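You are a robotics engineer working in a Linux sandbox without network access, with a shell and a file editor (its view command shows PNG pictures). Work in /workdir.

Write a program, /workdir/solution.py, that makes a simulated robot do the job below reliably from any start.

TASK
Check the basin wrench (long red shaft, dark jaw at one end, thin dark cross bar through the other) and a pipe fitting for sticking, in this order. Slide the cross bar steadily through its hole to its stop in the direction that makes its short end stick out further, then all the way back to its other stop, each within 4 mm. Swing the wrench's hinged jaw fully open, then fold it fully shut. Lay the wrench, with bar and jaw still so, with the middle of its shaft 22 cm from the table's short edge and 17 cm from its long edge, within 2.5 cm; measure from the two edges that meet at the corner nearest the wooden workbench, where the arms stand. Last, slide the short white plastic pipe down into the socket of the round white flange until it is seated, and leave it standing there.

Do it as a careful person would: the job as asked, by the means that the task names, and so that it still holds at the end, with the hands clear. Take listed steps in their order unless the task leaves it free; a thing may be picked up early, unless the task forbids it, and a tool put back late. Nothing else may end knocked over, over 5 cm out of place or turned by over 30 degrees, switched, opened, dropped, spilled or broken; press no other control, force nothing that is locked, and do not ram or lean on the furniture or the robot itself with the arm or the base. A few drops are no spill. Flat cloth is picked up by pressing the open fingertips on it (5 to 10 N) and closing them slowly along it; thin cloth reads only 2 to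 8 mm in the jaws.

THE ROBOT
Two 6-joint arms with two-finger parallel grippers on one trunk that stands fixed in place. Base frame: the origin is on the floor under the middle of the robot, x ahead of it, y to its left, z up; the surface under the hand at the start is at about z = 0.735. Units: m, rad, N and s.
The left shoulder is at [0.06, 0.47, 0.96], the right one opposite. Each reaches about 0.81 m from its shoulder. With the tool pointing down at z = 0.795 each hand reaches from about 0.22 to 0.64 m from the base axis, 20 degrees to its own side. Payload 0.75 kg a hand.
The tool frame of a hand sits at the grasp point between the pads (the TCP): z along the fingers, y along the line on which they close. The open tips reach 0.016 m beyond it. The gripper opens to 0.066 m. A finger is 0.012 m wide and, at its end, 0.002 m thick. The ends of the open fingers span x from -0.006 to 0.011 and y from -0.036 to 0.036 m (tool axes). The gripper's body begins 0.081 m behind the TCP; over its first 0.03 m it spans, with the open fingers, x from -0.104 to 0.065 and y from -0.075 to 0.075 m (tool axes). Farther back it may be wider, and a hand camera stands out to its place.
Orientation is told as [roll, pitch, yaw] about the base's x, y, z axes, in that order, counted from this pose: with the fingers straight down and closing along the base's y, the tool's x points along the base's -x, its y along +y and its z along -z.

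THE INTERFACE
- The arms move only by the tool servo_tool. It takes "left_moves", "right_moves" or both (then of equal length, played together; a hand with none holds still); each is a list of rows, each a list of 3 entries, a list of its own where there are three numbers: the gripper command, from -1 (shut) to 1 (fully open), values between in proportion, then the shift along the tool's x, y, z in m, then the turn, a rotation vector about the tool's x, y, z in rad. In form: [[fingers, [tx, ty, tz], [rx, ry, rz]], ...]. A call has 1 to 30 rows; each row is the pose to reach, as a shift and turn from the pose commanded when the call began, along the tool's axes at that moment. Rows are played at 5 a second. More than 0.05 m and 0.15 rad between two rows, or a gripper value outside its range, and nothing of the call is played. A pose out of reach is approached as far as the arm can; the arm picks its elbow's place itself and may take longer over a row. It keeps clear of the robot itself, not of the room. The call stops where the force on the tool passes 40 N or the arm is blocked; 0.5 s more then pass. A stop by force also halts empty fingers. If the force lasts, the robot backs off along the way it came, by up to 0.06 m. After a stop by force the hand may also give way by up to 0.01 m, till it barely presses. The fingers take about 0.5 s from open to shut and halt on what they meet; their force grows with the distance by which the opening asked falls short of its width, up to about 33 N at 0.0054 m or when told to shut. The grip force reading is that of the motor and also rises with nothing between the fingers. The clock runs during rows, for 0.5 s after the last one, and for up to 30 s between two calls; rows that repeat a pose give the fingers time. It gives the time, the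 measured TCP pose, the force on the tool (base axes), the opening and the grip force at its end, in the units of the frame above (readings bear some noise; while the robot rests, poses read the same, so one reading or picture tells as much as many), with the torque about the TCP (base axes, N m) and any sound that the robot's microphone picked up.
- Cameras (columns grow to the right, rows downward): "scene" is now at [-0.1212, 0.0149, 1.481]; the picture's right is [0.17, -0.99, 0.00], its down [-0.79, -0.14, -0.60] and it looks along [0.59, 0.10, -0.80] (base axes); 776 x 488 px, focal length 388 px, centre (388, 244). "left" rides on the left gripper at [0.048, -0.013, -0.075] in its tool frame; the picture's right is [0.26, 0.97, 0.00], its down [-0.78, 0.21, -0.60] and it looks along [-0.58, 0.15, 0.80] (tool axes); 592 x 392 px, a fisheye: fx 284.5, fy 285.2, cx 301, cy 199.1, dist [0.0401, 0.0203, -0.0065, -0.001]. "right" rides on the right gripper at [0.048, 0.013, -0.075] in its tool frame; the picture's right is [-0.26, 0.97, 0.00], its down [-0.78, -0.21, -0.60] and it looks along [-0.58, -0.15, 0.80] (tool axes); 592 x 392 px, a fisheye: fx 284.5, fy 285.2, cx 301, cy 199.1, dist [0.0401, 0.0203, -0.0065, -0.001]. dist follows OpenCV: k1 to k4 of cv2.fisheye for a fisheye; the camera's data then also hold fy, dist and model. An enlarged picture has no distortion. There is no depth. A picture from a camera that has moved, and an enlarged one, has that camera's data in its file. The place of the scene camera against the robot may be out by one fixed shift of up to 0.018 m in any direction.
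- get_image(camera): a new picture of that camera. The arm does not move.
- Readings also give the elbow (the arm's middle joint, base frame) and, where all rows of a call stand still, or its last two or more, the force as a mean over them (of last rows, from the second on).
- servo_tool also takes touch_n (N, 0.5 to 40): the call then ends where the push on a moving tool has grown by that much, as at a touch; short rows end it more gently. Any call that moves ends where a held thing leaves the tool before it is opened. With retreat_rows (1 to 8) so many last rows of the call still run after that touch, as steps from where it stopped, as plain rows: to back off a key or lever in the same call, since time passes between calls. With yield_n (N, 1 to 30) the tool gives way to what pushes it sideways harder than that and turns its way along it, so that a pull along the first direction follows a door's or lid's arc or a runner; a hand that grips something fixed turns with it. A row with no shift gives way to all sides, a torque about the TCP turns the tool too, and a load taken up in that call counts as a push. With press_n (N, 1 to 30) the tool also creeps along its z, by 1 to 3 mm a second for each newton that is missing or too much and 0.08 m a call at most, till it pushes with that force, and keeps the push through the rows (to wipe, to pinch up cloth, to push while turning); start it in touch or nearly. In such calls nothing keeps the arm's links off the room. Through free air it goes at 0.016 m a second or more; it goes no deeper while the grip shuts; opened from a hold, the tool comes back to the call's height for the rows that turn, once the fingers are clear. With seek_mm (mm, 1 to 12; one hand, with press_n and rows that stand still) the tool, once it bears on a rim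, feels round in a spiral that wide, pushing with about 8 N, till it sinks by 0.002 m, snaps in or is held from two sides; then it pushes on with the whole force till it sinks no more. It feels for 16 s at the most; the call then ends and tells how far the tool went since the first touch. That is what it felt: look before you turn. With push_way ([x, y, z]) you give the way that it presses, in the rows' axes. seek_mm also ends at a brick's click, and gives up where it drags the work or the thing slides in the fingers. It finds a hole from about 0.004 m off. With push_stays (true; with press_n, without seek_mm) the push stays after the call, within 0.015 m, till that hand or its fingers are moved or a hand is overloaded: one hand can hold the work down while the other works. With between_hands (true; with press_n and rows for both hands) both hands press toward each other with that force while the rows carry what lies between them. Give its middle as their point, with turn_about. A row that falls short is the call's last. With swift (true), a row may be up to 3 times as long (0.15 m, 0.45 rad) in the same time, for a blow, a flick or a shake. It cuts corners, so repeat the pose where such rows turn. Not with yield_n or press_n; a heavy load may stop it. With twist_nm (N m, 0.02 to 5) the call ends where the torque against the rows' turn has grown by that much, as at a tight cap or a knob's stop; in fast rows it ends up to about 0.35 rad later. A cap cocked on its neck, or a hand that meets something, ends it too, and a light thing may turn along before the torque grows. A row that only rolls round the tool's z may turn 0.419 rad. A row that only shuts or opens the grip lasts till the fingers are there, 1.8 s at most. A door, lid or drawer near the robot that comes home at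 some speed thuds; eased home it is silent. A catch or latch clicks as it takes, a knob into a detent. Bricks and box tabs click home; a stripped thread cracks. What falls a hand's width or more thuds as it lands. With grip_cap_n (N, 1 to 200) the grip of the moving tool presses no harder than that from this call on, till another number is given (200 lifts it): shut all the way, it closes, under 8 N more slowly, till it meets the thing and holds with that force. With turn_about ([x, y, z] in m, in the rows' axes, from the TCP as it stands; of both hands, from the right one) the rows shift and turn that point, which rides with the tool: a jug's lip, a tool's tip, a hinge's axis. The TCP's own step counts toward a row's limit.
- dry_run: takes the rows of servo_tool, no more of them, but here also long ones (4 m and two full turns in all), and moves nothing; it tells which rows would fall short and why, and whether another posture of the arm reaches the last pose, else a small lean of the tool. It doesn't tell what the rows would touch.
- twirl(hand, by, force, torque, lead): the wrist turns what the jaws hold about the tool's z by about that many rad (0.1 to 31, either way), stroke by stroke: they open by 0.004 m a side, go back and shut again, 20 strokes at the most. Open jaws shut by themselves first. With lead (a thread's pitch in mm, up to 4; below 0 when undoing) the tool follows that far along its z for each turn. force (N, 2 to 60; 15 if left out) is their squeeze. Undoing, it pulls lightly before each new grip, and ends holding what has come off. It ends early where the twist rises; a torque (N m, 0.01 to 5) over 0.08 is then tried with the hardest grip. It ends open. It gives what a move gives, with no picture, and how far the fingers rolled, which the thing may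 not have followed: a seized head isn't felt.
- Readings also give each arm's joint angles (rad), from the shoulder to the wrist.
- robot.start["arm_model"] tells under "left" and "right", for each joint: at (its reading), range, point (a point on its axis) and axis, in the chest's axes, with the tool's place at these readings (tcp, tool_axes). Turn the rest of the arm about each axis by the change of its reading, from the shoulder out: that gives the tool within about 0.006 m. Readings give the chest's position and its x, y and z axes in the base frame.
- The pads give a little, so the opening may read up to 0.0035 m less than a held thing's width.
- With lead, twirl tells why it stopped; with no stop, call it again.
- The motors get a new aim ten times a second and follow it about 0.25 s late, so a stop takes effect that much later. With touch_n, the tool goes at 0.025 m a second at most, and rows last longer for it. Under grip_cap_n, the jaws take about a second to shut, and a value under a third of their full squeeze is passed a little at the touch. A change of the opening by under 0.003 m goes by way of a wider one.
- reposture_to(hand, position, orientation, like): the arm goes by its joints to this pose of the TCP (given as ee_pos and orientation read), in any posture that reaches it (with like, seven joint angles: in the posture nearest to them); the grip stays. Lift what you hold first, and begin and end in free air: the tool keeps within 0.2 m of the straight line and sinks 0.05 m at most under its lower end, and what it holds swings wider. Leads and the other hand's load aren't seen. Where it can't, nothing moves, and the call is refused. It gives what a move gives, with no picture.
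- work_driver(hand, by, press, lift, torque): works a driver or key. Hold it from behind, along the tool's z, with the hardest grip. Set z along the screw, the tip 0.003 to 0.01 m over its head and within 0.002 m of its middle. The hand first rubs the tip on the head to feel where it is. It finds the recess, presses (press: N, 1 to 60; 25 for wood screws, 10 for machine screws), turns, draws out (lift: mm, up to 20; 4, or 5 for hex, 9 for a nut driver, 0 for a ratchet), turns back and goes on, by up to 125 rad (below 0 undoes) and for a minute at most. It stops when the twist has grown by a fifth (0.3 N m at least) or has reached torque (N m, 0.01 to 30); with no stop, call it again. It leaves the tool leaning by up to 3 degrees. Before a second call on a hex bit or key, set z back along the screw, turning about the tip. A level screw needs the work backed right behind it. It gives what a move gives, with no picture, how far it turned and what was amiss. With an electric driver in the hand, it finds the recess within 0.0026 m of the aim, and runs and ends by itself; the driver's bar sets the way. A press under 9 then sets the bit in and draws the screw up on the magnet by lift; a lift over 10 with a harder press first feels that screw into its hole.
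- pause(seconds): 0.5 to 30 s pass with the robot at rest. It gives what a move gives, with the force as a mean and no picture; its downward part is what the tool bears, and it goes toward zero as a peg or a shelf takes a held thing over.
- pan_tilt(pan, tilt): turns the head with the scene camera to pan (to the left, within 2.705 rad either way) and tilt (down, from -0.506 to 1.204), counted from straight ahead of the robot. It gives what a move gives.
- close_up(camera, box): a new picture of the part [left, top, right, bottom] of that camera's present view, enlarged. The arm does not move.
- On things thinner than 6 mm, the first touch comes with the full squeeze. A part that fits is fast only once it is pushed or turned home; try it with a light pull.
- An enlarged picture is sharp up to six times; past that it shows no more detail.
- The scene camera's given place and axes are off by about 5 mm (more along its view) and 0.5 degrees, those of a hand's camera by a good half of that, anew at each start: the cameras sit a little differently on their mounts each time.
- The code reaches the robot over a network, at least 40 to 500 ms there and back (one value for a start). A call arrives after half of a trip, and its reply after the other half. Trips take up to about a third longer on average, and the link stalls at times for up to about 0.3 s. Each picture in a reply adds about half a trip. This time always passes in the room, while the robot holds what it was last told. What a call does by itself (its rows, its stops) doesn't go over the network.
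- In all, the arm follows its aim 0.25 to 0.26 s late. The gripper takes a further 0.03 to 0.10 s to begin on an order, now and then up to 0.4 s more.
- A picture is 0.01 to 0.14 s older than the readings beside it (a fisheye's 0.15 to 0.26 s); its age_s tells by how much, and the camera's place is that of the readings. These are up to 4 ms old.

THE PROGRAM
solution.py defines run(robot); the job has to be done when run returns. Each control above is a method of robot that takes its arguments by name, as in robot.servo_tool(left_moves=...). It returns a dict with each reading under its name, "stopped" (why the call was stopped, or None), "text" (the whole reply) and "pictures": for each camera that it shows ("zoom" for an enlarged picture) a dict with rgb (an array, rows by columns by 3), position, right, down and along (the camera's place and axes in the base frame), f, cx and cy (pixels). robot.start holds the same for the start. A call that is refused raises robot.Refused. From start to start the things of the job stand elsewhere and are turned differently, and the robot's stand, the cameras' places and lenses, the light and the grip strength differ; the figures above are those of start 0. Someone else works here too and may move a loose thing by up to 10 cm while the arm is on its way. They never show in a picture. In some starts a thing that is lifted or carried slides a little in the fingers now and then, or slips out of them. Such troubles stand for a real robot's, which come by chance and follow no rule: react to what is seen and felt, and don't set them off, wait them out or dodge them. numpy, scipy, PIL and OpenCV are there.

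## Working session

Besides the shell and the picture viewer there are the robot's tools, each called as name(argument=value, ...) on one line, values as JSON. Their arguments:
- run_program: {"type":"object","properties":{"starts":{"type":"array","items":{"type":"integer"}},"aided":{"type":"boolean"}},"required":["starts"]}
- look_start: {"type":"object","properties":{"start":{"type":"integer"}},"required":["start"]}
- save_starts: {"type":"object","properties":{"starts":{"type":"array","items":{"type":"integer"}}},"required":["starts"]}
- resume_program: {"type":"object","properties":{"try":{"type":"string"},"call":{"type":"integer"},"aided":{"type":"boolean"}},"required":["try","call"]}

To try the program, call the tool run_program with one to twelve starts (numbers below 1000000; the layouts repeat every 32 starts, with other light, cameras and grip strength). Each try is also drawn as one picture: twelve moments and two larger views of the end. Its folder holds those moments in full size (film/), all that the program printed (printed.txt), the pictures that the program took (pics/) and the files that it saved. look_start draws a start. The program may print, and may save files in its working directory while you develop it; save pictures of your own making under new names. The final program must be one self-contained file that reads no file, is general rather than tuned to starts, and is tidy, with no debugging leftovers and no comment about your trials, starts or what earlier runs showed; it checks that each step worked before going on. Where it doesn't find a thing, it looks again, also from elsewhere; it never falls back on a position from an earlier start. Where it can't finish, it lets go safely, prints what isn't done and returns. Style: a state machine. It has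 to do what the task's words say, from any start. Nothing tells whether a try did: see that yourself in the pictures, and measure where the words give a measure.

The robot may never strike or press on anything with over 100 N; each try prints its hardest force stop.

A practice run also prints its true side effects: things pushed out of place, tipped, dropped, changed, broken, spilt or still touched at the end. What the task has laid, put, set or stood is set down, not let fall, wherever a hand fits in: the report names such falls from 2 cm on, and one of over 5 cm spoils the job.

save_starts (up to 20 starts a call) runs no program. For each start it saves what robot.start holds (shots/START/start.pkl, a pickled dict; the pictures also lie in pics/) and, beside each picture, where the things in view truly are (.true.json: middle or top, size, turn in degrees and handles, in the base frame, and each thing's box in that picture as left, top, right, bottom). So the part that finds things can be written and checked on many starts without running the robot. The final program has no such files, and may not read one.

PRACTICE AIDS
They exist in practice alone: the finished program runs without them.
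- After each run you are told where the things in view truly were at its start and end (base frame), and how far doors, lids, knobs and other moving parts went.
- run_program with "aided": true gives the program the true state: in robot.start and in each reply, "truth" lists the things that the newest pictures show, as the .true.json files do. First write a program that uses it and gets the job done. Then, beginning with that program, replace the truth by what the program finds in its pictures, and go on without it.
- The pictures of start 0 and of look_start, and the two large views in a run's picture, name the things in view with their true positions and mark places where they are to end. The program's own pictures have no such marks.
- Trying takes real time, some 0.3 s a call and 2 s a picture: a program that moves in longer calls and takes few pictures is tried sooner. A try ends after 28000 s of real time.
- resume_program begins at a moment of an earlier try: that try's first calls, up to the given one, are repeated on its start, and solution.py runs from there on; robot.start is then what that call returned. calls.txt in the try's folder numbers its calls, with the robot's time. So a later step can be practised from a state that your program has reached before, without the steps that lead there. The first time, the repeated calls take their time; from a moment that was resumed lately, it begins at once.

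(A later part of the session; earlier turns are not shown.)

run_program(starts=[521,522,523,524,525,526,527,528,529,530,531,532])

```text
start 521: the program ran to its end; ended at 423 s after 207 calls; force stops 0; side effects: none; picture: runs/089_start521/film.png
truly, at the start (base frame, m): wrench cross bar middle [0.279, 0.003, 0.744], slid to 0.008 (shut 0.0, open 0.03); wrench jaw middle [0.498, 0.17, 0.746], turned to 0.2 degrees (shut 0.0, open 60.0); basin wrench middle [0.39, 0.075, 0.745], turned 46.0 degrees; white pipe stub middle [0.387, -0.086, 0.746], turned -31.0 degrees; socket flange middle [0.495, -0.028, 0.751], turned 36.0 degrees; bagged supply tube middle [0.379, 0.251, 0.745], turned 43.0 degrees; rubber eraser block middle [0.552, -0.177, 0.747], turned 35.0 degrees; large roller wheel middle [0.537, 0.104, 0.747], turned to 0.7 degrees (shut 0.0, open 360.0); square key middle [0.58, -0.175, 0.742], turned -56.0 degrees; dark nut middle [0.588, -0.166, 0.741], turned 45.0 degrees; rubber stopper middle [0.574, -0.202, 0.746], turned 45.0 degrees; carpenter pencil middle [0.604, -0.139, 0.741], turned 27.0 degrees; brass slug middle [0.6, -0.157, 0.741], turned 45.0 degrees; steel coupler middle [0.604, -0.177, 0.744], turned 45.0 degrees; brad box middle [0.604, 0.317, 0.746], turned 108.0 degrees; midget wrench pouch middle [0.622, 0.021, 0.738], turned 44.0 degrees
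truly, at the end (base frame, m): wrench cross bar middle [0.279, 0.04, 0.744], slid to 0.0 (shut 0.0, open 0.03); wrench jaw middle [0.556, 0.046, 0.746], turned to 0.0 degrees (shut 0.0, open 60.0); basin wrench middle [0.413, 0.029, 0.745], turned 12.0 degrees; folding table top [0.778, -0.141, 0.735], turned -45.0 degrees; white pipe stub middle [0.495, -0.028, 0.796], turned -65.0 degrees; socket flange middle [0.495, -0.028, 0.751], turned 35.0 degrees; bagged supply tube middle [0.379, 0.251, 0.745], turned 43.0 degrees
truly, parts that move: wrench cross bar slides from 0 (shut) to 30 (open) mm: 8 at the start, -0 to 30 on the way, 0 at the end; wrench jaw turns from 0 (shut) to 60 (open) degrees: 0.2 at the start, -0 to 60 on the way, 0 at the end; large roller wheel turns from 0 (shut) to 360 (open) degrees: 0.7 at the start, 0.7 to 0.7 on the way, 0.7 at the end; small roller wheel turns from 0 (shut) to 360 (open) degrees: 0.4 at the start, 0.4 to 0.4 on the way, 0.4 at the end; left tool box latch turns from 0 (shut) to 100 (open) degrees: 84 at the start, 84 to 84 on the way, 84 at the end
The job is done.

start 522: the program ran to its end; ended at 476 s after 252 calls; force stops 0; side effects: none; picture: runs/089_start522/film.png
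truly, at the start (base frame, m): wrench cross bar middle [0.323, 0.077, 0.744], slid to 0.008 (shut 0.0, open 0.03); wrench jaw middle [0.542, 0.244, 0.746], turned to 0.2 degrees (shut 0.0, open 60.0); basin wrench middle [0.433, 0.149, 0.745], turned 46.0 degrees; white pipe stub middle [0.3, -0.055, 0.746], turned -35.0 degrees; socket flange middle [0.451, -0.003, 0.751], turned 16.0 degrees; bagged supply tube middle [0.379, 0.251, 0.745], turned 43.0 degrees; brad box middle [0.604, 0.317, 0.746], turned 108.0 degrees; large roller wheel middle [0.536, 0.103, 0.747], turned to 0.8 degrees (shut 0.0, open 360.0); rubber eraser block middle [0.552, -0.177, 0.747], turned 35.0 degrees; square key middle [0.58, -0.175, 0.742], turned -56.0 degrees; solder spool middle [0.681, 0.29, 0.756], turned 5.0 degrees; carpenter pencil middle [0.604, -0.139, 0.741], turned 27.0 degrees; midget wrench pouch middle [0.622, 0.021, 0.738], turned 44.0 degrees; rubber stopper middle [0.574, -0.202, 0.746], turned 45.0 degrees; steel coupler middle [0.604, -0.177, 0.744], turned 45.0 degrees; spline roller middle [0.625, 0.099, 0.747], turned -3.0 degrees
truly, at the end (base frame, m): wrench cross bar middle [0.302, -0.031, 0.744], slid to 0.0 (shut 0.0, open 0.03); wrench jaw middle [0.513, 0.148, 0.746], turned to -0.0 degrees (shut 0.0, open 60.0); basin wrench middle [0.412, 0.044, 0.745], turned 51.0 degrees; white pipe stub middle [0.452, -0.006, 0.796], turned -67.0 degrees; socket flange middle [0.452, -0.006, 0.751], turned 15.0 degrees; bagged supply tube middle [0.379, 0.251, 0.745], turned 43.0 degrees
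truly, parts that move: wrench cross bar slides from 0 (shut) to 30 (open) mm: 8 at the start, -0 to 28.3 on the way, 0 at the end; wrench jaw turns from 0 (shut) to 60 (open) degrees: 0.2 at the start, 0 to 60 on the way, -0 at the end; large roller wheel turns from 0 (shut) to 360 (open) degrees: 0.8 at the start, 0.8 to 0.8 on the way, 0.8 at the end; small roller wheel turns from 0 (shut) to 360 (open) degrees: 0.1 at the start, 0.1 to 0.1 on the way, 0.1 at the end; left tool box latch turns from 0 (shut) to 100 (open) degrees: 84 at the start, 84 to 84 on the way, 84 at the end
The job is done.

start 523: the program ran to its end; ended at 418 s after 235 calls; force stops 0; side effects: none; picture: runs/089_start523/film.png
truly, at the start (base frame, m): wrench cross bar middle [0.235, 0.009, 0.744], slid to 0.008 (shut 0.0, open 0.03); wrench jaw middle [0.454, 0.176, 0.746], turned to 0.2 degrees (shut 0.0, open 60.0); basin wrench middle [0.346, 0.08, 0.745], turned 46.0 degrees; white pipe stub middle [0.348, -0.066, 0.746], turned -176.0 degrees; socket flange middle [0.47, 0.016, 0.751], turned 144.0 degrees; bagged supply tube middle [0.379, 0.251, 0.745], turned 43.0 degrees; rubber eraser block middle [0.552, -0.177, 0.747], turned 35.0 degrees; square key middle [0.58, -0.175, 0.742], turned -56.0 degrees; rubber stopper middle [0.574, -0.202, 0.746], turned 45.0 degrees; dark nut middle [0.588, -0.166, 0.741], turned 45.0 degrees; brass slug middle [0.6, -0.157, 0.741], turned 45.0 degrees; carpenter pencil middle [0.604, -0.139, 0.741], turned 27.0 degrees; steel coupler middle [0.604, -0.177, 0.744], turned 45.0 degrees; rubber washer middle [0.623, -0.156, 0.74], turned 45.0 degrees; large socket middle [0.636, -0.143, 0.748], turned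 45.0 degrees; large roller wheel middle [0.537, 0.104, 0.747], turned to 0.7 degrees (shut 0.0, open 360.0)
truly, at the end (base frame, m): wrench cross bar middle [0.315, -0.037, 0.744], slid to 0.0004 (shut 0.0, open 0.03); wrench jaw middle [0.514, 0.157, 0.746], turned to 4.2 degrees (shut 0.0, open 60.0); basin wrench middle [0.42, 0.046, 0.745], turned 55.0 degrees; folding table top [0.778, -0.141, 0.735], turned -45.0 degrees; white pipe stub middle [0.472, 0.015, 0.796], turned 105.0 degrees; socket flange middle [0.472, 0.015, 0.751], turned 145.0 degrees; bagged supply tube middle [0.379, 0.251, 0.745], turned 43.0 degrees
truly, parts that move: wrench cross bar slides from 0 (shut) to 30 (open) mm: 8 at the start, -0 to 30 on the way, 0.4 at the end; wrench jaw turns from 0 (shut) to 60 (open) degrees: 0.2 at the start, -0 to 60 on the way, 4.2 at the end; large roller wheel turns from 0 (shut) to 360 (open) degrees: 0.7 at the start, 0.7 to 0.7 on the way, 0.7 at the end; small roller wheel turns from 0 (shut) to 360 (open) degrees: 0.4 at the start, 0.4 to 0.4 on the way, 0.4 at the end; left tool box latch turns from 0 (shut) to 100 (open) degrees: 84 at the start, 84 to 84 on the way, 84 at the end
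The job is done.

start 524: the program ran to its end; ended at 546 s after 254 calls; force stops 0; side effects: none; picture: runs/089_start524/film.png
truly, at the start (base frame, m): wrench cross bar middle [0.241, 0.063, 0.744], slid to 0.008 (shut 0.0, open 0.03); wrench jaw middle [0.46, 0.229, 0.746], turned to 0.2 degrees (shut 0.0, open 60.0); basin wrench middle [0.352, 0.134, 0.745], turned 46.0 degrees; white pipe stub middle [0.351, -0.068, 0.746], turned 53.0 degrees; socket flange middle [0.501, -0.068, 0.751], turned -131.0 degrees; bagged supply tube middle [0.379, 0.251, 0.745], turned 43.0 degrees; large roller wheel middle [0.537, 0.104, 0.747], turned to 0.7 degrees (shut 0.0, open 360.0); rubber eraser block middle [0.552, -0.177, 0.747], turned 35.0 degrees; square key middle [0.58, -0.175, 0.742], turned -56.0 degrees; midget wrench pouch middle [0.622, 0.021, 0.738], turned 44.0 degrees; carpenter pencil middle [0.604, -0.139, 0.741], turned 27.0 degrees; rubber stopper middle [0.574, -0.202, 0.746], turned 45.0 degrees; spline roller middle [0.625, 0.1, 0.747], turned -3.0 degrees; steel coupler middle [0.604, -0.176, 0.744], turned 45.0 degrees; rubber washer middle [0.623, -0.155, 0.74], turned 45.0 degrees; large socket middle [0.637, -0.143, 0.748], turned 45.0 degrees
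truly, at the end (base frame, m): wrench cross bar middle [0.408, -0.094, 0.744], slid to 0.0 (shut 0.0, open 0.03); wrench jaw middle [0.396, 0.182, 0.746], turned to -0.0 degrees (shut 0.0, open 60.0); basin wrench middle [0.416, 0.039, 0.745], turned 103.0 degrees; white pipe stub middle [0.523, -0.045, 0.796], turned -124.0 degrees; socket flange middle [0.523, -0.045, 0.751], turned -131.0 degrees; bagged supply tube middle [0.379, 0.251, 0.745], turned 43.0 degrees
truly, parts that move: wrench cross bar slides from 0 (shut) to 30 (open) mm: 8 at the start, -0 to 30 on the way, 0 at the end; wrench jaw turns from 0 (shut) to 60 (open) degrees: 0.2 at the start, -0 to 60 on the way, -0 at the end; large roller wheel turns from 0 (shut) to 360 (open) degrees: 0.7 at the start, 0.7 to 0.7 on the way, 0.7 at the end; small roller wheel turns from 0 (shut) to 360 (open) degrees: 0.4 at the start, 0.4 to 0.4 on the way, 0.4 at the end; left tool box latch turns from 0 (shut) to 100 (open) degrees: 84 at the start, 84 to 84 on the way, 84 at the end
Trouble: the fingers missed the basin wrench
The job is done.

start 525: the program ran to its end; ended at 328 s after 181 calls; force stops 0; side effects: none; picture: runs/089_start525/film.png
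truly, at the start (base frame, m): wrench cross bar middle [0.231, 0.023, 0.744], slid to 0.008 (shut 0.0, open 0.03); wrench jaw middle [0.45, 0.19, 0.746], turned to 0.2 degrees (shut 0.0, open 60.0); basin wrench middle [0.342, 0.094, 0.745], turned 46.0 degrees; white pipe stub middle [0.438, -0.064, 0.746], turned -138.0 degrees; socket flange middle [0.438, 0.071, 0.751], turned 30.0 degrees; bagged supply tube middle [0.344, 0.286, 0.745], turned 43.0 degrees; large roller wheel middle [0.501, 0.14, 0.747], turned to 0.7 degrees (shut 0.0, open 360.0); brad box middle [0.569, 0.353, 0.746], turned 108.0 degrees; spline roller middle [0.59, 0.135, 0.747], turned -3.0 degrees; rubber stopper middle [0.539, -0.167, 0.746], turned 45.0 degrees; torpedo level middle [0.647, 0.234, 0.747], turned 136.0 degrees; solder spool middle [0.645, 0.325, 0.756], turned 5.0 degrees; steel coupler middle [0.569, -0.141, 0.744], turned 45.0 degrees; midget wrench pouch middle [0.587, 0.056, 0.738], turned 44.0 degrees; large screwdriver middle [0.604, 0.193, 0.748], turned 153.0 degrees; rubber washer middle [0.587, -0.12, 0.74], turned 45.0 degrees
truly, at the end (base frame, m): wrench cross bar middle [0.337, -0.055, 0.744], slid to 0.0 (shut 0.0, open 0.03); wrench jaw middle [0.385, 0.217, 0.746], turned to 0.0 degrees (shut 0.0, open 60.0); basin wrench middle [0.374, 0.074, 0.745], turned 91.0 degrees; white pipe stub middle [0.441, 0.074, 0.796], turned 155.0 degrees; socket flange middle [0.441, 0.074, 0.751], turned 31.0 degrees; bagged supply tube middle [0.344, 0.286, 0.745], turned 43.0 degrees; left tool box latch middle [0.701, -0.408, 0.924], turned to 84.0 degrees (shut 0.0, open 100.0)
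truly, parts that move: wrench cross bar slides from 0 (shut) to 30 (open) mm: 8 at the start, -0 to 30 on the way, 0 at the end; wrench jaw turns from 0 (shut) to 60 (open) degrees: 0.2 at the start, -0 to 60 on the way, 0 at the end; large roller wheel turns from 0 (shut) to 360 (open) degrees: 0.7 at the start, 0.7 to 0.7 on the way, 0.7 at the end; left tool box latch turns from 0 (shut) to 100 (open) degrees: 84 at the start, 84 to 84 on the way, 84 at the end; small roller wheel turns from 0 (shut) to 360 (open) degrees: 0.4 at the start, 0.4 to 0.4 on the way, 0.4 at the end
The job is done.

start 526: the program ran to its end; ended at 495 s after 255 calls; force stops 0; side effects: none; picture: runs/089_start526/film.png
truly, at the start (base frame, m): wrench cross bar middle [0.267, 0.042, 0.744], slid to 0.008 (shut 0.0, open 0.03); wrench jaw middle [0.486, 0.209, 0.746], turned to 0.2 degrees (shut 0.0, open 60.0); basin wrench middle [0.378, 0.114, 0.745], turned 46.0 degrees; white pipe stub middle [0.325, -0.073, 0.746], turned 134.0 degrees; socket flange middle [0.449, 0.015, 0.751], turned 45.0 degrees; bagged supply tube middle [0.379, 0.251, 0.745], turned 43.0 degrees; large roller wheel middle [0.537, 0.104, 0.747], turned to 0.7 degrees (shut 0.0, open 360.0); rubber eraser block middle [0.552, -0.177, 0.747], turned 35.0 degrees; square key middle [0.58, -0.175, 0.742], turned -56.0 degrees; rubber stopper middle [0.574, -0.202, 0.746], turned 45.0 degrees; carpenter pencil middle [0.604, -0.139, 0.741], turned 27.0 degrees; brass slug middle [0.6, -0.156, 0.741], turned 45.0 degrees; midget wrench pouch middle [0.622, 0.021, 0.738], turned 44.0 degrees; steel coupler middle [0.604, -0.176, 0.744], turned 45.0 degrees; rubber washer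 middle [0.623, -0.155, 0.74], turned 45.0 degrees; large socket middle [0.637, -0.143, 0.748], turned 45.0 degrees
truly, at the end (base frame, m): wrench cross bar middle [0.308, -0.032, 0.744], slid to 0.0004 (shut 0.0, open 0.03); wrench jaw middle [0.513, 0.154, 0.746], turned to -0.0 degrees (shut 0.0, open 60.0); basin wrench middle [0.416, 0.047, 0.745], turned 53.0 degrees; folding table top [0.778, -0.141, 0.735], turned -45.0 degrees; white pipe stub middle [0.47, 0.011, 0.796], turned 102.0 degrees; socket flange middle [0.47, 0.011, 0.751], turned 45.0 degrees; bagged supply tube middle [0.379, 0.251, 0.745], turned 43.0 degrees
truly, parts that move: wrench cross bar slides from 0 (shut) to 30 (open) mm: 8 at the start, -0 to 30 on the way, 0.4 at the end; wrench jaw turns from 0 (shut) to 60 (open) degrees: 0.2 at the start, -0 to 60 on the way, -0 at the end; large roller wheel turns from 0 (shut) to 360 (open) degrees: 0.7 at the start, 0.7 to 0.7 on the way, 0.7 at the end; small roller wheel turns from 0 (shut) to 360 (open) degrees: 0.4 at the start, 0.4 to 0.4 on the way, 0.4 at the end; left tool box latch turns from 0 (shut) to 100 (open) degrees: 84 at the start, 84 to 84 on the way, 84 at the end
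The job is done.

start 527: the program ran to its end; ended at 397 s after 215 calls; force stops 0; side effects: none; picture: runs/089_start527/film.png
truly, at the start (base frame, m): wrench cross bar middle [0.239, 0.049, 0.744], slid to 0.008 (shut 0.0, open 0.03); wrench jaw middle [0.458, 0.216, 0.746], turned to 0.2 degrees (shut 0.0, open 60.0); basin wrench middle [0.35, 0.121, 0.745], turned 46.0 degrees; white pipe stub middle [0.301, -0.054, 0.746], turned -72.0 degrees; socket flange middle [0.512, -0.052, 0.751], turned 42.0 degrees; bagged supply tube middle [0.379, 0.251, 0.745], turned 43.0 degrees; large roller wheel middle [0.537, 0.104, 0.747], turned to 0.7 degrees (shut 0.0, open 360.0); brad box middle [0.604, 0.317, 0.746], turned 108.0 degrees; solder spool middle [0.681, 0.29, 0.756], turned 5.0 degrees; spline roller middle [0.625, 0.099, 0.747], turned -3.0 degrees; torpedo level middle [0.683, 0.198, 0.747], turned 136.0 degrees; large screwdriver middle [0.639, 0.158, 0.748], turned 153.0 degrees; rubber eraser block middle [0.552, -0.177, 0.747], turned 35.0 degrees; midget wrench pouch middle [0.622, 0.021, 0.738], turned 44.0 degrees; bagged drain plug middle [0.765, 0.209, 0.775], turned -45.0 degrees; rubber stopper middle [0.574, -0.202, 0.746], turned 45.0 degrees
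truly, at the end (base frame, m): wrench cross bar middle [0.401, -0.092, 0.744], slid to 0.0 (shut 0.0, open 0.03); wrench jaw middle [0.411, 0.185, 0.746], turned to -0.0 degrees (shut 0.0, open 60.0); basin wrench middle [0.42, 0.04, 0.745], turned 99.0 degrees; white pipe stub middle [0.512, -0.049, 0.796], turned 104.0 degrees; socket flange middle [0.513, -0.049, 0.751], turned 42.0 degrees; bagged supply tube middle [0.379, 0.251, 0.745], turned 43.0 degrees
truly, parts that move: wrench cross bar slides from 0 (shut) to 30 (open) mm: 8 at the start, -0 to 30 on the way, 0 at the end; wrench jaw turns from 0 (shut) to 60 (open) degrees: 0.2 at the start, -0 to 60 on the way, -0 at the end; large roller wheel turns from 0 (shut) to 360 (open) degrees: 0.7 at the start, 0.7 to 0.7 on the way, 0.7 at the end; small roller wheel turns from 0 (shut) to 360 (open) degrees: 0.4 at the start, 0.4 to 0.4 on the way, 0.4 at the end; left tool box latch turns from 0 (shut) to 100 (open) degrees: 84 at the start, 84 to 84 on the way, 84 at the end
Trouble: the basin wrench is not where it was
The job is done.

start 528: the program ran to its end; ended at 393 s after 201 calls; force stops 0; side effects: none; picture: runs/089_start528/film.png
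truly, at the start (base frame, m): wrench cross bar middle [0.298, 0.01, 0.744], slid to 0.008 (shut 0.0, open 0.03); wrench jaw middle [0.517, 0.176, 0.746], turned to 0.2 degrees (shut 0.0, open 60.0); basin wrench middle [0.409, 0.081, 0.745], turned 46.0 degrees; white pipe stub middle [0.456, -0.153, 0.746], turned 33.0 degrees; socket flange middle [0.453, -0.008, 0.751], turned -24.0 degrees; bagged supply tube middle [0.379, 0.251, 0.745], turned 43.0 degrees; brad box middle [0.604, 0.318, 0.746], turned 108.0 degrees; large roller wheel middle [0.537, 0.104, 0.747], turned to 0.7 degrees (shut 0.0, open 360.0); solder spool middle [0.681, 0.29, 0.756], turned 5.0 degrees; rubber eraser block middle [0.552, -0.177, 0.747], turned 35.0 degrees; torpedo level middle [0.683, 0.199, 0.747], turned 136.0 degrees; spline roller middle [0.625, 0.1, 0.747], turned -3.0 degrees; square key middle [0.58, -0.175, 0.742], turned -56.0 degrees; rubber stopper middle [0.574, -0.202, 0.746], turned 45.0 degrees; carpenter pencil middle [0.604, -0.139, 0.741], turned 27.0 degrees; brass slug middle [0.6, -0.156, 0.741], turned 45.0 degrees
truly, at the end (base frame, m): wrench cross bar middle [0.306, -0.03, 0.744], slid to 0.0001 (shut 0.0, open 0.03); wrench jaw middle [0.512, 0.155, 0.746], turned to -0.0 degrees (shut 0.0, open 60.0); basin wrench middle [0.415, 0.048, 0.745], turned 53.0 degrees; white pipe stub middle [0.452, -0.003, 0.796], turned -79.0 degrees; socket flange middle [0.452, -0.003, 0.751], turned -23.0 degrees; bagged supply tube middle [0.379, 0.251, 0.745], turned 43.0 degrees
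truly, parts that move: wrench cross bar slides from 0 (shut) to 30 (open) mm: 8 at the start, -0 to 30 on the way, 0.1 at the end; wrench jaw turns from 0 (shut) to 60 (open) degrees: 0.2 at the start, 0 to 60 on the way, -0 at the end; large roller wheel turns from 0 (shut) to 360 (open) degrees: 0.7 at the start, 0.7 to 0.7 on the way, 0.7 at the end; small roller wheel turns from 0 (shut) to 360 (open) degrees: 0.4 at the start, 0.4 to 0.4 on the way, 0.4 at the end; left tool box latch turns from 0 (shut) to 100 (open) degrees: 84 at the start, 84 to 84 on the way, 84 at the end
The job is done.

start 529: the program ran to its end; ended at 495 s after 265 calls; force stops 0; side effects: none; picture: runs/089_start529/film.png
truly, at the start (base frame, m): wrench cross bar middle [0.246, -0.012, 0.744], slid to 0.008 (shut 0.0, open 0.03); wrench jaw middle [0.465, 0.155, 0.746], turned to 0.2 degrees (shut 0.0, open 60.0); basin wrench middle [0.357, 0.06, 0.745], turned 46.0 degrees; white pipe stub middle [0.39, -0.124, 0.746], turned 102.0 degrees; socket flange middle [0.447, 0.02, 0.751], turned 87.0 degrees; bagged supply tube middle [0.379, 0.251, 0.745], turned 43.0 degrees; large roller wheel middle [0.537, 0.104, 0.747], turned to 0.7 degrees (shut 0.0, open 360.0); brad box middle [0.604, 0.317, 0.746], turned 108.0 degrees; rubber eraser block middle [0.552, -0.177, 0.747], turned 35.0 degrees; spline roller middle [0.625, 0.099, 0.747], turned -3.0 degrees; solder spool middle [0.681, 0.29, 0.756], turned 5.0 degrees; square key middle [0.58, -0.175, 0.742], turned -56.0 degrees; torpedo level middle [0.683, 0.198, 0.747], turned 136.0 degrees; rubber stopper middle [0.574, -0.202, 0.746], turned 45.0 degrees; carpenter pencil middle [0.604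, -0.139, 0.741], turned 27.0 degrees; brass slug middle [0.6, -0.157, 0.741], turned 45.0 degrees
truly, at the end (base frame, m): wrench cross bar middle [0.298, -0.023, 0.744], slid to 0.0002 (shut 0.0, open 0.03); wrench jaw middle [0.513, 0.151, 0.746], turned to -0.0 degrees (shut 0.0, open 60.0); basin wrench middle [0.41, 0.05, 0.745], turned 50.0 degrees; folding table top [0.778, -0.141, 0.735], turned -45.0 degrees; white pipe stub middle [0.467, -0.002, 0.796], turned 27.0 degrees; socket flange middle [0.467, -0.002, 0.751], turned 87.0 degrees; bagged supply tube middle [0.379, 0.251, 0.745], turned 43.0 degrees
truly, parts that move: wrench cross bar slides from 0 (shut) to 30 (open) mm: 8 at the start, -0 to 30 on the way, 0.2 at the end; wrench jaw turns from 0 (shut) to 60 (open) degrees: 0.2 at the start, 0 to 60 on the way, -0 at the end; large roller wheel turns from 0 (shut) to 360 (open) degrees: 0.7 at the start, 0.7 to 0.7 on the way, 0.7 at the end; small roller wheel turns from 0 (shut) to 360 (open) degrees: 0.4 at the start, 0.4 to 0.4 on the way, 0.4 at the end
Trouble: the basin wrench is not where it was
Trouble: the pipe has tipped in the fingers
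The job is done.

start 530: the program ran to its end; ended at 489 s after 230 calls; force stops 0; side effects: none; picture: runs/089_start530/film.png
truly, at the start (base frame, m): wrench cross bar middle [0.338, -0.007, 0.744], slid to 0.008 (shut 0.0, open 0.03); wrench jaw middle [0.557, 0.159, 0.746], turned to 0.2 degrees (shut 0.0, open 60.0); basin wrench middle [0.449, 0.064, 0.745], turned 46.0 degrees; white pipe stub middle [0.394, -0.111, 0.746], turned -172.0 degrees; socket flange middle [0.491, -0.04, 0.751], turned 133.0 degrees; bagged supply tube middle [0.379, 0.251, 0.745], turned 43.0 degrees; large roller wheel middle [0.537, 0.104, 0.747], turned to 0.7 degrees (shut 0.0, open 360.0); rubber eraser block middle [0.552, -0.177, 0.747], turned 35.0 degrees; square key middle [0.58, -0.175, 0.742], turned -56.0 degrees; brad box middle [0.604, 0.317, 0.746], turned 108.0 degrees; rubber stopper middle [0.574, -0.202, 0.746], turned 45.0 degrees; spline roller middle [0.625, 0.099, 0.747], turned -3.0 degrees; carpenter pencil middle [0.604, -0.139, 0.741], turned 27.0 degrees; brass slug middle [0.6, -0.157, 0.741], turned 45.0 degrees; steel coupler middle [0.604, -0.177, 0.744], turned 45.0 degrees; midget wrench pouch middle [0.622, 0.021, 0.738], turned 44.0 degrees
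truly, at the end (base frame, m): wrench cross bar middle [0.383, -0.093, 0.744], slid to 0.0008 (shut 0.0, open 0.03); wrench jaw middle [0.426, 0.18, 0.746], turned to -0.0 degrees (shut 0.0, open 60.0); basin wrench middle [0.417, 0.036, 0.745], turned 92.0 degrees; white pipe stub middle [0.491, -0.04, 0.796], turned 81.0 degrees; socket flange middle [0.491, -0.04, 0.751], turned 134.0 degrees; bagged supply tube middle [0.379, 0.251, 0.745], turned 43.0 degrees
truly, parts that move: wrench cross bar slides from 0 (shut) to 30 (open) mm: 8 at the start, -0 to 30 on the way, 0.8 at the end; wrench jaw turns from 0 (shut) to 60 (open) degrees: 0.2 at the start, -0 to 60 on the way, -0 at the end; large roller wheel turns from 0 (shut) to 360 (open) degrees: 0.7 at the start, 0.7 to 0.7 on the way, 0.7 at the end; small roller wheel turns from 0 (shut) to 360 (open) degrees: 0.4 at the start, 0.4 to 0.4 on the way, 0.4 at the end; left tool box latch turns from 0 (shut) to 100 (open) degrees: 84 at the start, 84 to 84 on the way, 84 at the end
Trouble: something near the basin wrench has been moved
The job is done.

start 531: the program ran to its end; ended at 387 s after 193 calls; force stops 0; side effects: none; picture: runs/089_start531/film.png
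truly, at the start (base frame, m): wrench cross bar middle [0.304, 0.068, 0.744], slid to 0.008 (shut 0.0, open 0.03); wrench jaw middle [0.523, 0.234, 0.746], turned to 0.2 degrees (shut 0.0, open 60.0); basin wrench middle [0.415, 0.139, 0.745], turned 46.0 degrees; white pipe stub middle [0.384, -0.049, 0.746], turned -117.0 degrees; socket flange middle [0.511, 0.027, 0.751], turned -45.0 degrees; bagged supply tube middle [0.379, 0.251, 0.745], turned 43.0 degrees; brad box middle [0.604, 0.318, 0.746], turned 108.0 degrees; large roller wheel middle [0.537, 0.104, 0.747], turned to 0.7 degrees (shut 0.0, open 360.0); rubber eraser block middle [0.552, -0.177, 0.747], turned 35.0 degrees; solder spool middle [0.681, 0.29, 0.756], turned 5.0 degrees; square key middle [0.58, -0.175, 0.742], turned -56.0 degrees; carpenter pencil middle [0.604, -0.139, 0.741], turned 27.0 degrees; midget wrench pouch middle [0.622, 0.021, 0.738], turned 44.0 degrees; rubber stopper middle [0.574, -0.202, 0.746], turned 45.0 degrees; steel coupler middle [0.604, -0.176, 0.744], turned 45.0 degrees; spline roller middle [0.625, 0.1, 0.747], turned -3.0 degrees
truly, at the end (base frame, m): wrench cross bar middle [0.446, -0.093, 0.744], slid to 0.0003 (shut 0.0, open 0.03); wrench jaw middle [0.367, 0.172, 0.746], turned to 0.5 degrees (shut 0.0, open 60.0); basin wrench middle [0.422, 0.038, 0.745], turned 117.0 degrees; white pipe stub middle [0.512, 0.024, 0.796], turned -99.0 degrees; socket flange middle [0.512, 0.024, 0.751], turned -45.0 degrees; bagged supply tube middle [0.378, 0.252, 0.745], turned 43.0 degrees
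truly, parts that move: wrench cross bar slides from 0 (shut) to 30 (open) mm: 8 at the start, -0 to 30 on the way, 0.3 at the end; wrench jaw turns from 0 (shut) to 60 (open) degrees: 0.2 at the start, -0 to 60 on the way, 0.5 at the end; large roller wheel turns from 0 (shut) to 360 (open) degrees: 0.7 at the start, 0.7 to 0.7 on the way, 0.7 at the end; small roller wheel turns from 0 (shut) to 360 (open) degrees: 0.4 at the start, 0.4 to 0.4 on the way, 0.4 at the end
Trouble: the basin wrench is not where it was
The job is done.

start 532: the program ran to its end; ended at 491 s after 205 calls; force stops 0; side effects: none; picture: runs/089_start532/film.png
truly, at the start (base frame, m): wrench cross bar middle [0.305, 0.009, 0.744], slid to 0.008 (shut 0.0, open 0.03); wrench jaw middle [0.524, 0.176, 0.746], turned to 0.2 degrees (shut 0.0, open 60.0); basin wrench middle [0.415, 0.08, 0.745], turned 46.0 degrees; white pipe stub middle [0.396, -0.102, 0.746], turned 132.0 degrees; socket flange middle [0.476, -0.046, 0.751], turned -156.0 degrees; bagged supply tube middle [0.379, 0.251, 0.745], turned 43.0 degrees; rubber eraser block middle [0.552, -0.177, 0.747], turned 35.0 degrees; large roller wheel middle [0.537, 0.104, 0.747], turned to 0.7 degrees (shut 0.0, open 360.0); square key middle [0.58, -0.175, 0.742], turned -56.0 degrees; rubber stopper middle [0.574, -0.202, 0.746], turned 45.0 degrees; carpenter pencil middle [0.604, -0.139, 0.741], turned 27.0 degrees; brass slug middle [0.6, -0.157, 0.741], turned 45.0 degrees; steel coupler middle [0.604, -0.177, 0.744], turned 45.0 degrees; midget wrench pouch middle [0.622, 0.021, 0.738], turned 44.0 degrees; rubber washer middle [0.623, -0.156, 0.74], turned 45.0 degrees; large socket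 middle [0.636, -0.143, 0.748], turned 45.0 degrees
truly, at the end (base frame, m): wrench cross bar middle [0.282, 0.041, 0.744], slid to 0.0001 (shut 0.0, open 0.03); wrench jaw middle [0.559, 0.047, 0.746], turned to -0.0 degrees (shut 0.0, open 60.0); basin wrench middle [0.416, 0.029, 0.745], turned 12.0 degrees; white pipe stub middle [0.477, -0.042, 0.796], turned 104.0 degrees; socket flange middle [0.477, -0.042, 0.751], turned -156.0 degrees; bagged supply tube middle [0.379, 0.251, 0.745], turned 43.0 degrees
truly, parts that move: wrench cross bar slides from 0 (shut) to 30 (open) mm: 8 at the start, -0 to 30 on the way, 0.1 at the end; wrench jaw turns from 0 (shut) to 60 (open) degrees: 0.2 at the start, -0 to 60 on the way, -0 at the end; large roller wheel turns from 0 (shut) to 360 (open) degrees: 0.7 at the start, 0.7 to 0.7 on the way, 0.7 at the end; small roller wheel turns from 0 (shut) to 360 (open) degrees: 0.4 at the start, 0.4 to 0.4 on the way, 0.4 at the end; left tool box latch turns from 0 (shut) to 100 (open) degrees: 84 at the start, 84 to 84 on the way, 84 at the end
The job is done.
```

```bash
cd /workdir && ls runs/089_start523 runs/089_start523/pics | head -150; sed -n 1,400p runs/089_start523/calls.txt | cut -c1-120 | awk 'NR>60' | head -200
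```

```text
runs/089_start523:
calls.txt
film
film.png
pics
printed.txt
solution.py

runs/089_start523/pics:
000_left.json
000_left.png
000_right.json
000_right.png
000_scene.json
000_scene.png
005_zoom.json
005_zoom.png
006_zoom.json
006_zoom.png
007_zoom.json
007_zoom.png
008_zoom.json
008_zoom.png
009_zoom.json
009_zoom.png
011_zoom.json
011_zoom.png
013_zoom.json
013_zoom.png
016_zoom.json
016_zoom.png
018_zoom.json
018_zoom.png
021_zoom.json
021_zoom.png
023_zoom.json
023_zoom.png
026_zoom.json
026_zoom.png
028_zoom.json
028_zoom.png
031_zoom.json
031_zoom.png
033_zoom.json
033_zoom.png
036_zoom.json
036_zoom.png
038_zoom.json
038_zoom.png
039_zoom.json
039_zoom.png
040_zoom.json
040_zoom.png
044_zoom.json
044_zoom.png
046_zoom.json
046_zoom.png
049_zoom.json
049_zoom.png
051_zoom.json
051_zoom.png
054_zoom.json
054_zoom.png
056_zoom.json
056_zoom.png
058_zoom.json
058_zoom.png
061_zoom.json
061_zoom.png
063_zoom.json
063_zoom.png
065_zoom.json
065_zoom.png
066_zoom.json
066_zoom.png
067_zoom.json
067_zoom.png
068_zoom.json
068_zoom.png
069_zoom.json
069_zoom.png
070_zoom.json
070_zoom.png
072_zoom.json
072_zoom.png
075_zoom.json
075_zoom.png
083_zoom.json
083_zoom.png
084_zoom.json
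084_zoom.png
085_zoom.json
085_zoom.png
089_zoom.json
089_zoom.png
091_zoom.json
091_zoom.png
092_zoom.json
092_zoom.png
100_zoom.json
100_zoom.png
102_zoom.json
102_zoom.png
110_zoom.json
110_zoom.png
111_zoom.json
111_zoom.png
112_zoom.json
112_zoom.png
119_zoom.json
119_zoom.png
121_zoom.json
121_zoom.png
129_zoom.json
129_zoom.png
130_zoom.json
130_zoom.png
131_zoom.json
131_zoom.png
138_zoom.json
138_zoom.png
140_zoom.json
140_zoom.png
148_zoom.json
148_zoom.png
149_zoom.json
149_zoom.png
150_zoom.json
150_zoom.png
153_zoom.json
153_zoom.png
160_zoom.json
160_zoom.png
162_zoom.json
162_zoom.png
163_zoom.json
163_zoom.png
164_zoom.json
164_zoom.png
165_zoom.json
165_zoom.png
166_zoom.json
166_zoom.png
167_zoom.json
167_zoom.png
170_zoom.json
170_zoom.png
177_zoom.json
177_zoom.png
178_zoom.json
61 137.0 s servo_tool
62 138.5 s servo_tool
63 139.9 s servo_tool
64 141.5 s servo_tool
65 141.6 s close_up
66 141.8 s close_up
67 142.1 s close_up
68 144.4 s servo_tool
69 145.4 s servo_tool
70 147.3 s servo_tool
71 147.3 s close_up
72 147.5 s close_up
73 147.8 s close_up
74 150.2 s servo_tool
75 151.6 s servo_tool
76 152.6 s servo_tool
77 154.2 s servo_tool
78 156.0 s servo_tool
79 157.6 s servo_tool
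80 157.7 s close_up
81 163.0 s servo_tool
82 163.1 s close_up
83 165.6 s servo_tool
84 166.8 s servo_tool
85 168.0 s servo_tool
86 169.2 s servo_tool
87 170.4 s servo_tool
88 172.0 s servo_tool
89 172.1 s close_up
90 172.2 s close_up
91 172.6 s close_up
92 178.4 s servo_tool
93 179.4 s servo_tool
94 181.0 s servo_tool
95 182.8 s servo_tool
96 184.6 s servo_tool
97 184.7 s close_up
98 186.7 s servo_tool
99 186.8 s close_up
100 189.0 s servo_tool
101 190.2 s servo_tool
102 191.4 s servo_tool
103 192.6 s servo_tool
104 194.0 s servo_tool
105 195.6 s servo_tool
106 195.7 s close_up
107 195.8 s close_up
108 196.3 s close_up
109 203.5 s servo_tool
110 204.5 s servo_tool
111 206.1 s servo_tool
112 207.9 s servo_tool
113 209.5 s servo_tool
114 209.6 s close_up
115 213.3 s servo_tool
116 213.4 s close_up
117 215.9 s servo_tool
118 217.1 s servo_tool
119 218.3 s servo_tool
120 219.5 s servo_tool
121 220.7 s servo_tool
122 222.3 s servo_tool
123 222.4 s close_up
124 222.6 s close_up
125 222.9 s close_up
126 229.0 s servo_tool
127 229.1 s close_up
128 235.2 s servo_tool
129 236.2 s servo_tool
130 237.7 s servo_tool
131 239.5 s servo_tool
132 241.3 s servo_tool
133 241.4 s close_up
134 247.6 s servo_tool
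135 247.7 s close_up
136 247.8 s close_up
137 248.0 s close_up
138 248.2 s close_up
139 249.3 s close_up
140 249.6 s close_up
141 263.9 s servo_tool
142 264.0 s close_up
143 266.1 s servo_tool
144 267.3 s servo_tool
145 268.7 s servo_tool
146 269.9 s servo_tool
147 271.3 s servo_tool
148 272.9 s servo_tool
149 273.0 s close_up
150 273.2 s close_up
151 273.8 s close_up
152 275.6 s servo_tool
153 276.6 s servo_tool
154 279.4 s servo_tool
155 279.5 s close_up
156 279.7 s close_up
157 280.2 s close_up
158 281.9 s servo_tool
159 283.6 s servo_tool
160 284.6 s servo_tool
161 287.0 s servo_tool
162 288.8 s servo_tool
163 290.4 s servo_tool
164 290.5 s close_up
165 296.0 s servo_tool
166 302.8 s servo_tool
167 304.1 s servo_tool
168 304.2 s close_up
169 306.5 s servo_tool
170 307.7 s servo_tool
171 308.9 s servo_tool
172 310.3 s servo_tool
173 311.5 s servo_tool
174 313.1 s servo_tool
175 313.2 s close_up
176 313.4 s close_up
177 313.7 s close_up
178 316.0 s servo_tool
179 317.0 s servo_tool
180 319.6 s servo_tool
181 319.7 s close_up
182 319.9 s close_up
183 320.3 s close_up
184 322.4 s servo_tool
185 324.0 s servo_tool
186 325.0 s servo_tool
187 326.8 s servo_tool
188 328.6 s servo_tool
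189 330.2 s servo_tool
190 330.3 s close_up
191 337.6 s servo_tool
192 338.9 s servo_tool
193 338.9 s close_up
194 339.1 s close_up
195 339.3 s close_up
196 339.4 s close_up
197 340.5 s close_up
198 340.8 s close_up
199 347.5 s servo_tool
200 347.6 s close_up
201 354.1 s servo_tool
202 359.8 s servo_tool
203 359.8 s close_up
204 362.0 s servo_tool
205 363.4 s servo_tool
206 364.6 s servo_tool
207 365.8 s servo_tool
208 367.0 s servo_tool
209 368.6 s servo_tool
210 368.7 s close_up
211 368.8 s close_up
212 369.4 s close_up
213 371.6 s servo_tool
214 378.4 s servo_tool
215 380.8 s servo_tool
216 381.8 s servo_tool
217 381.9 s close_up
218 385.5 s servo_tool
219 386.7 s servo_tool
220 387.9 s servo_tool
221 388.9 s servo_tool
222 391.6 s servo_tool
223 394.6 s servo_tool
224 396.4 s servo_tool
225 399.0 s servo_tool
226 399.1 s close_up
227 400.4 s servo_tool
228 402.0 s servo_tool
229 403.8 s servo_tool
230 405.2 s servo_tool
231 407.0 s servo_tool
232 413.7 s servo_tool
233 417.3 s servo_tool
234 417.4 s close_up
235 417.6 s close_up
```

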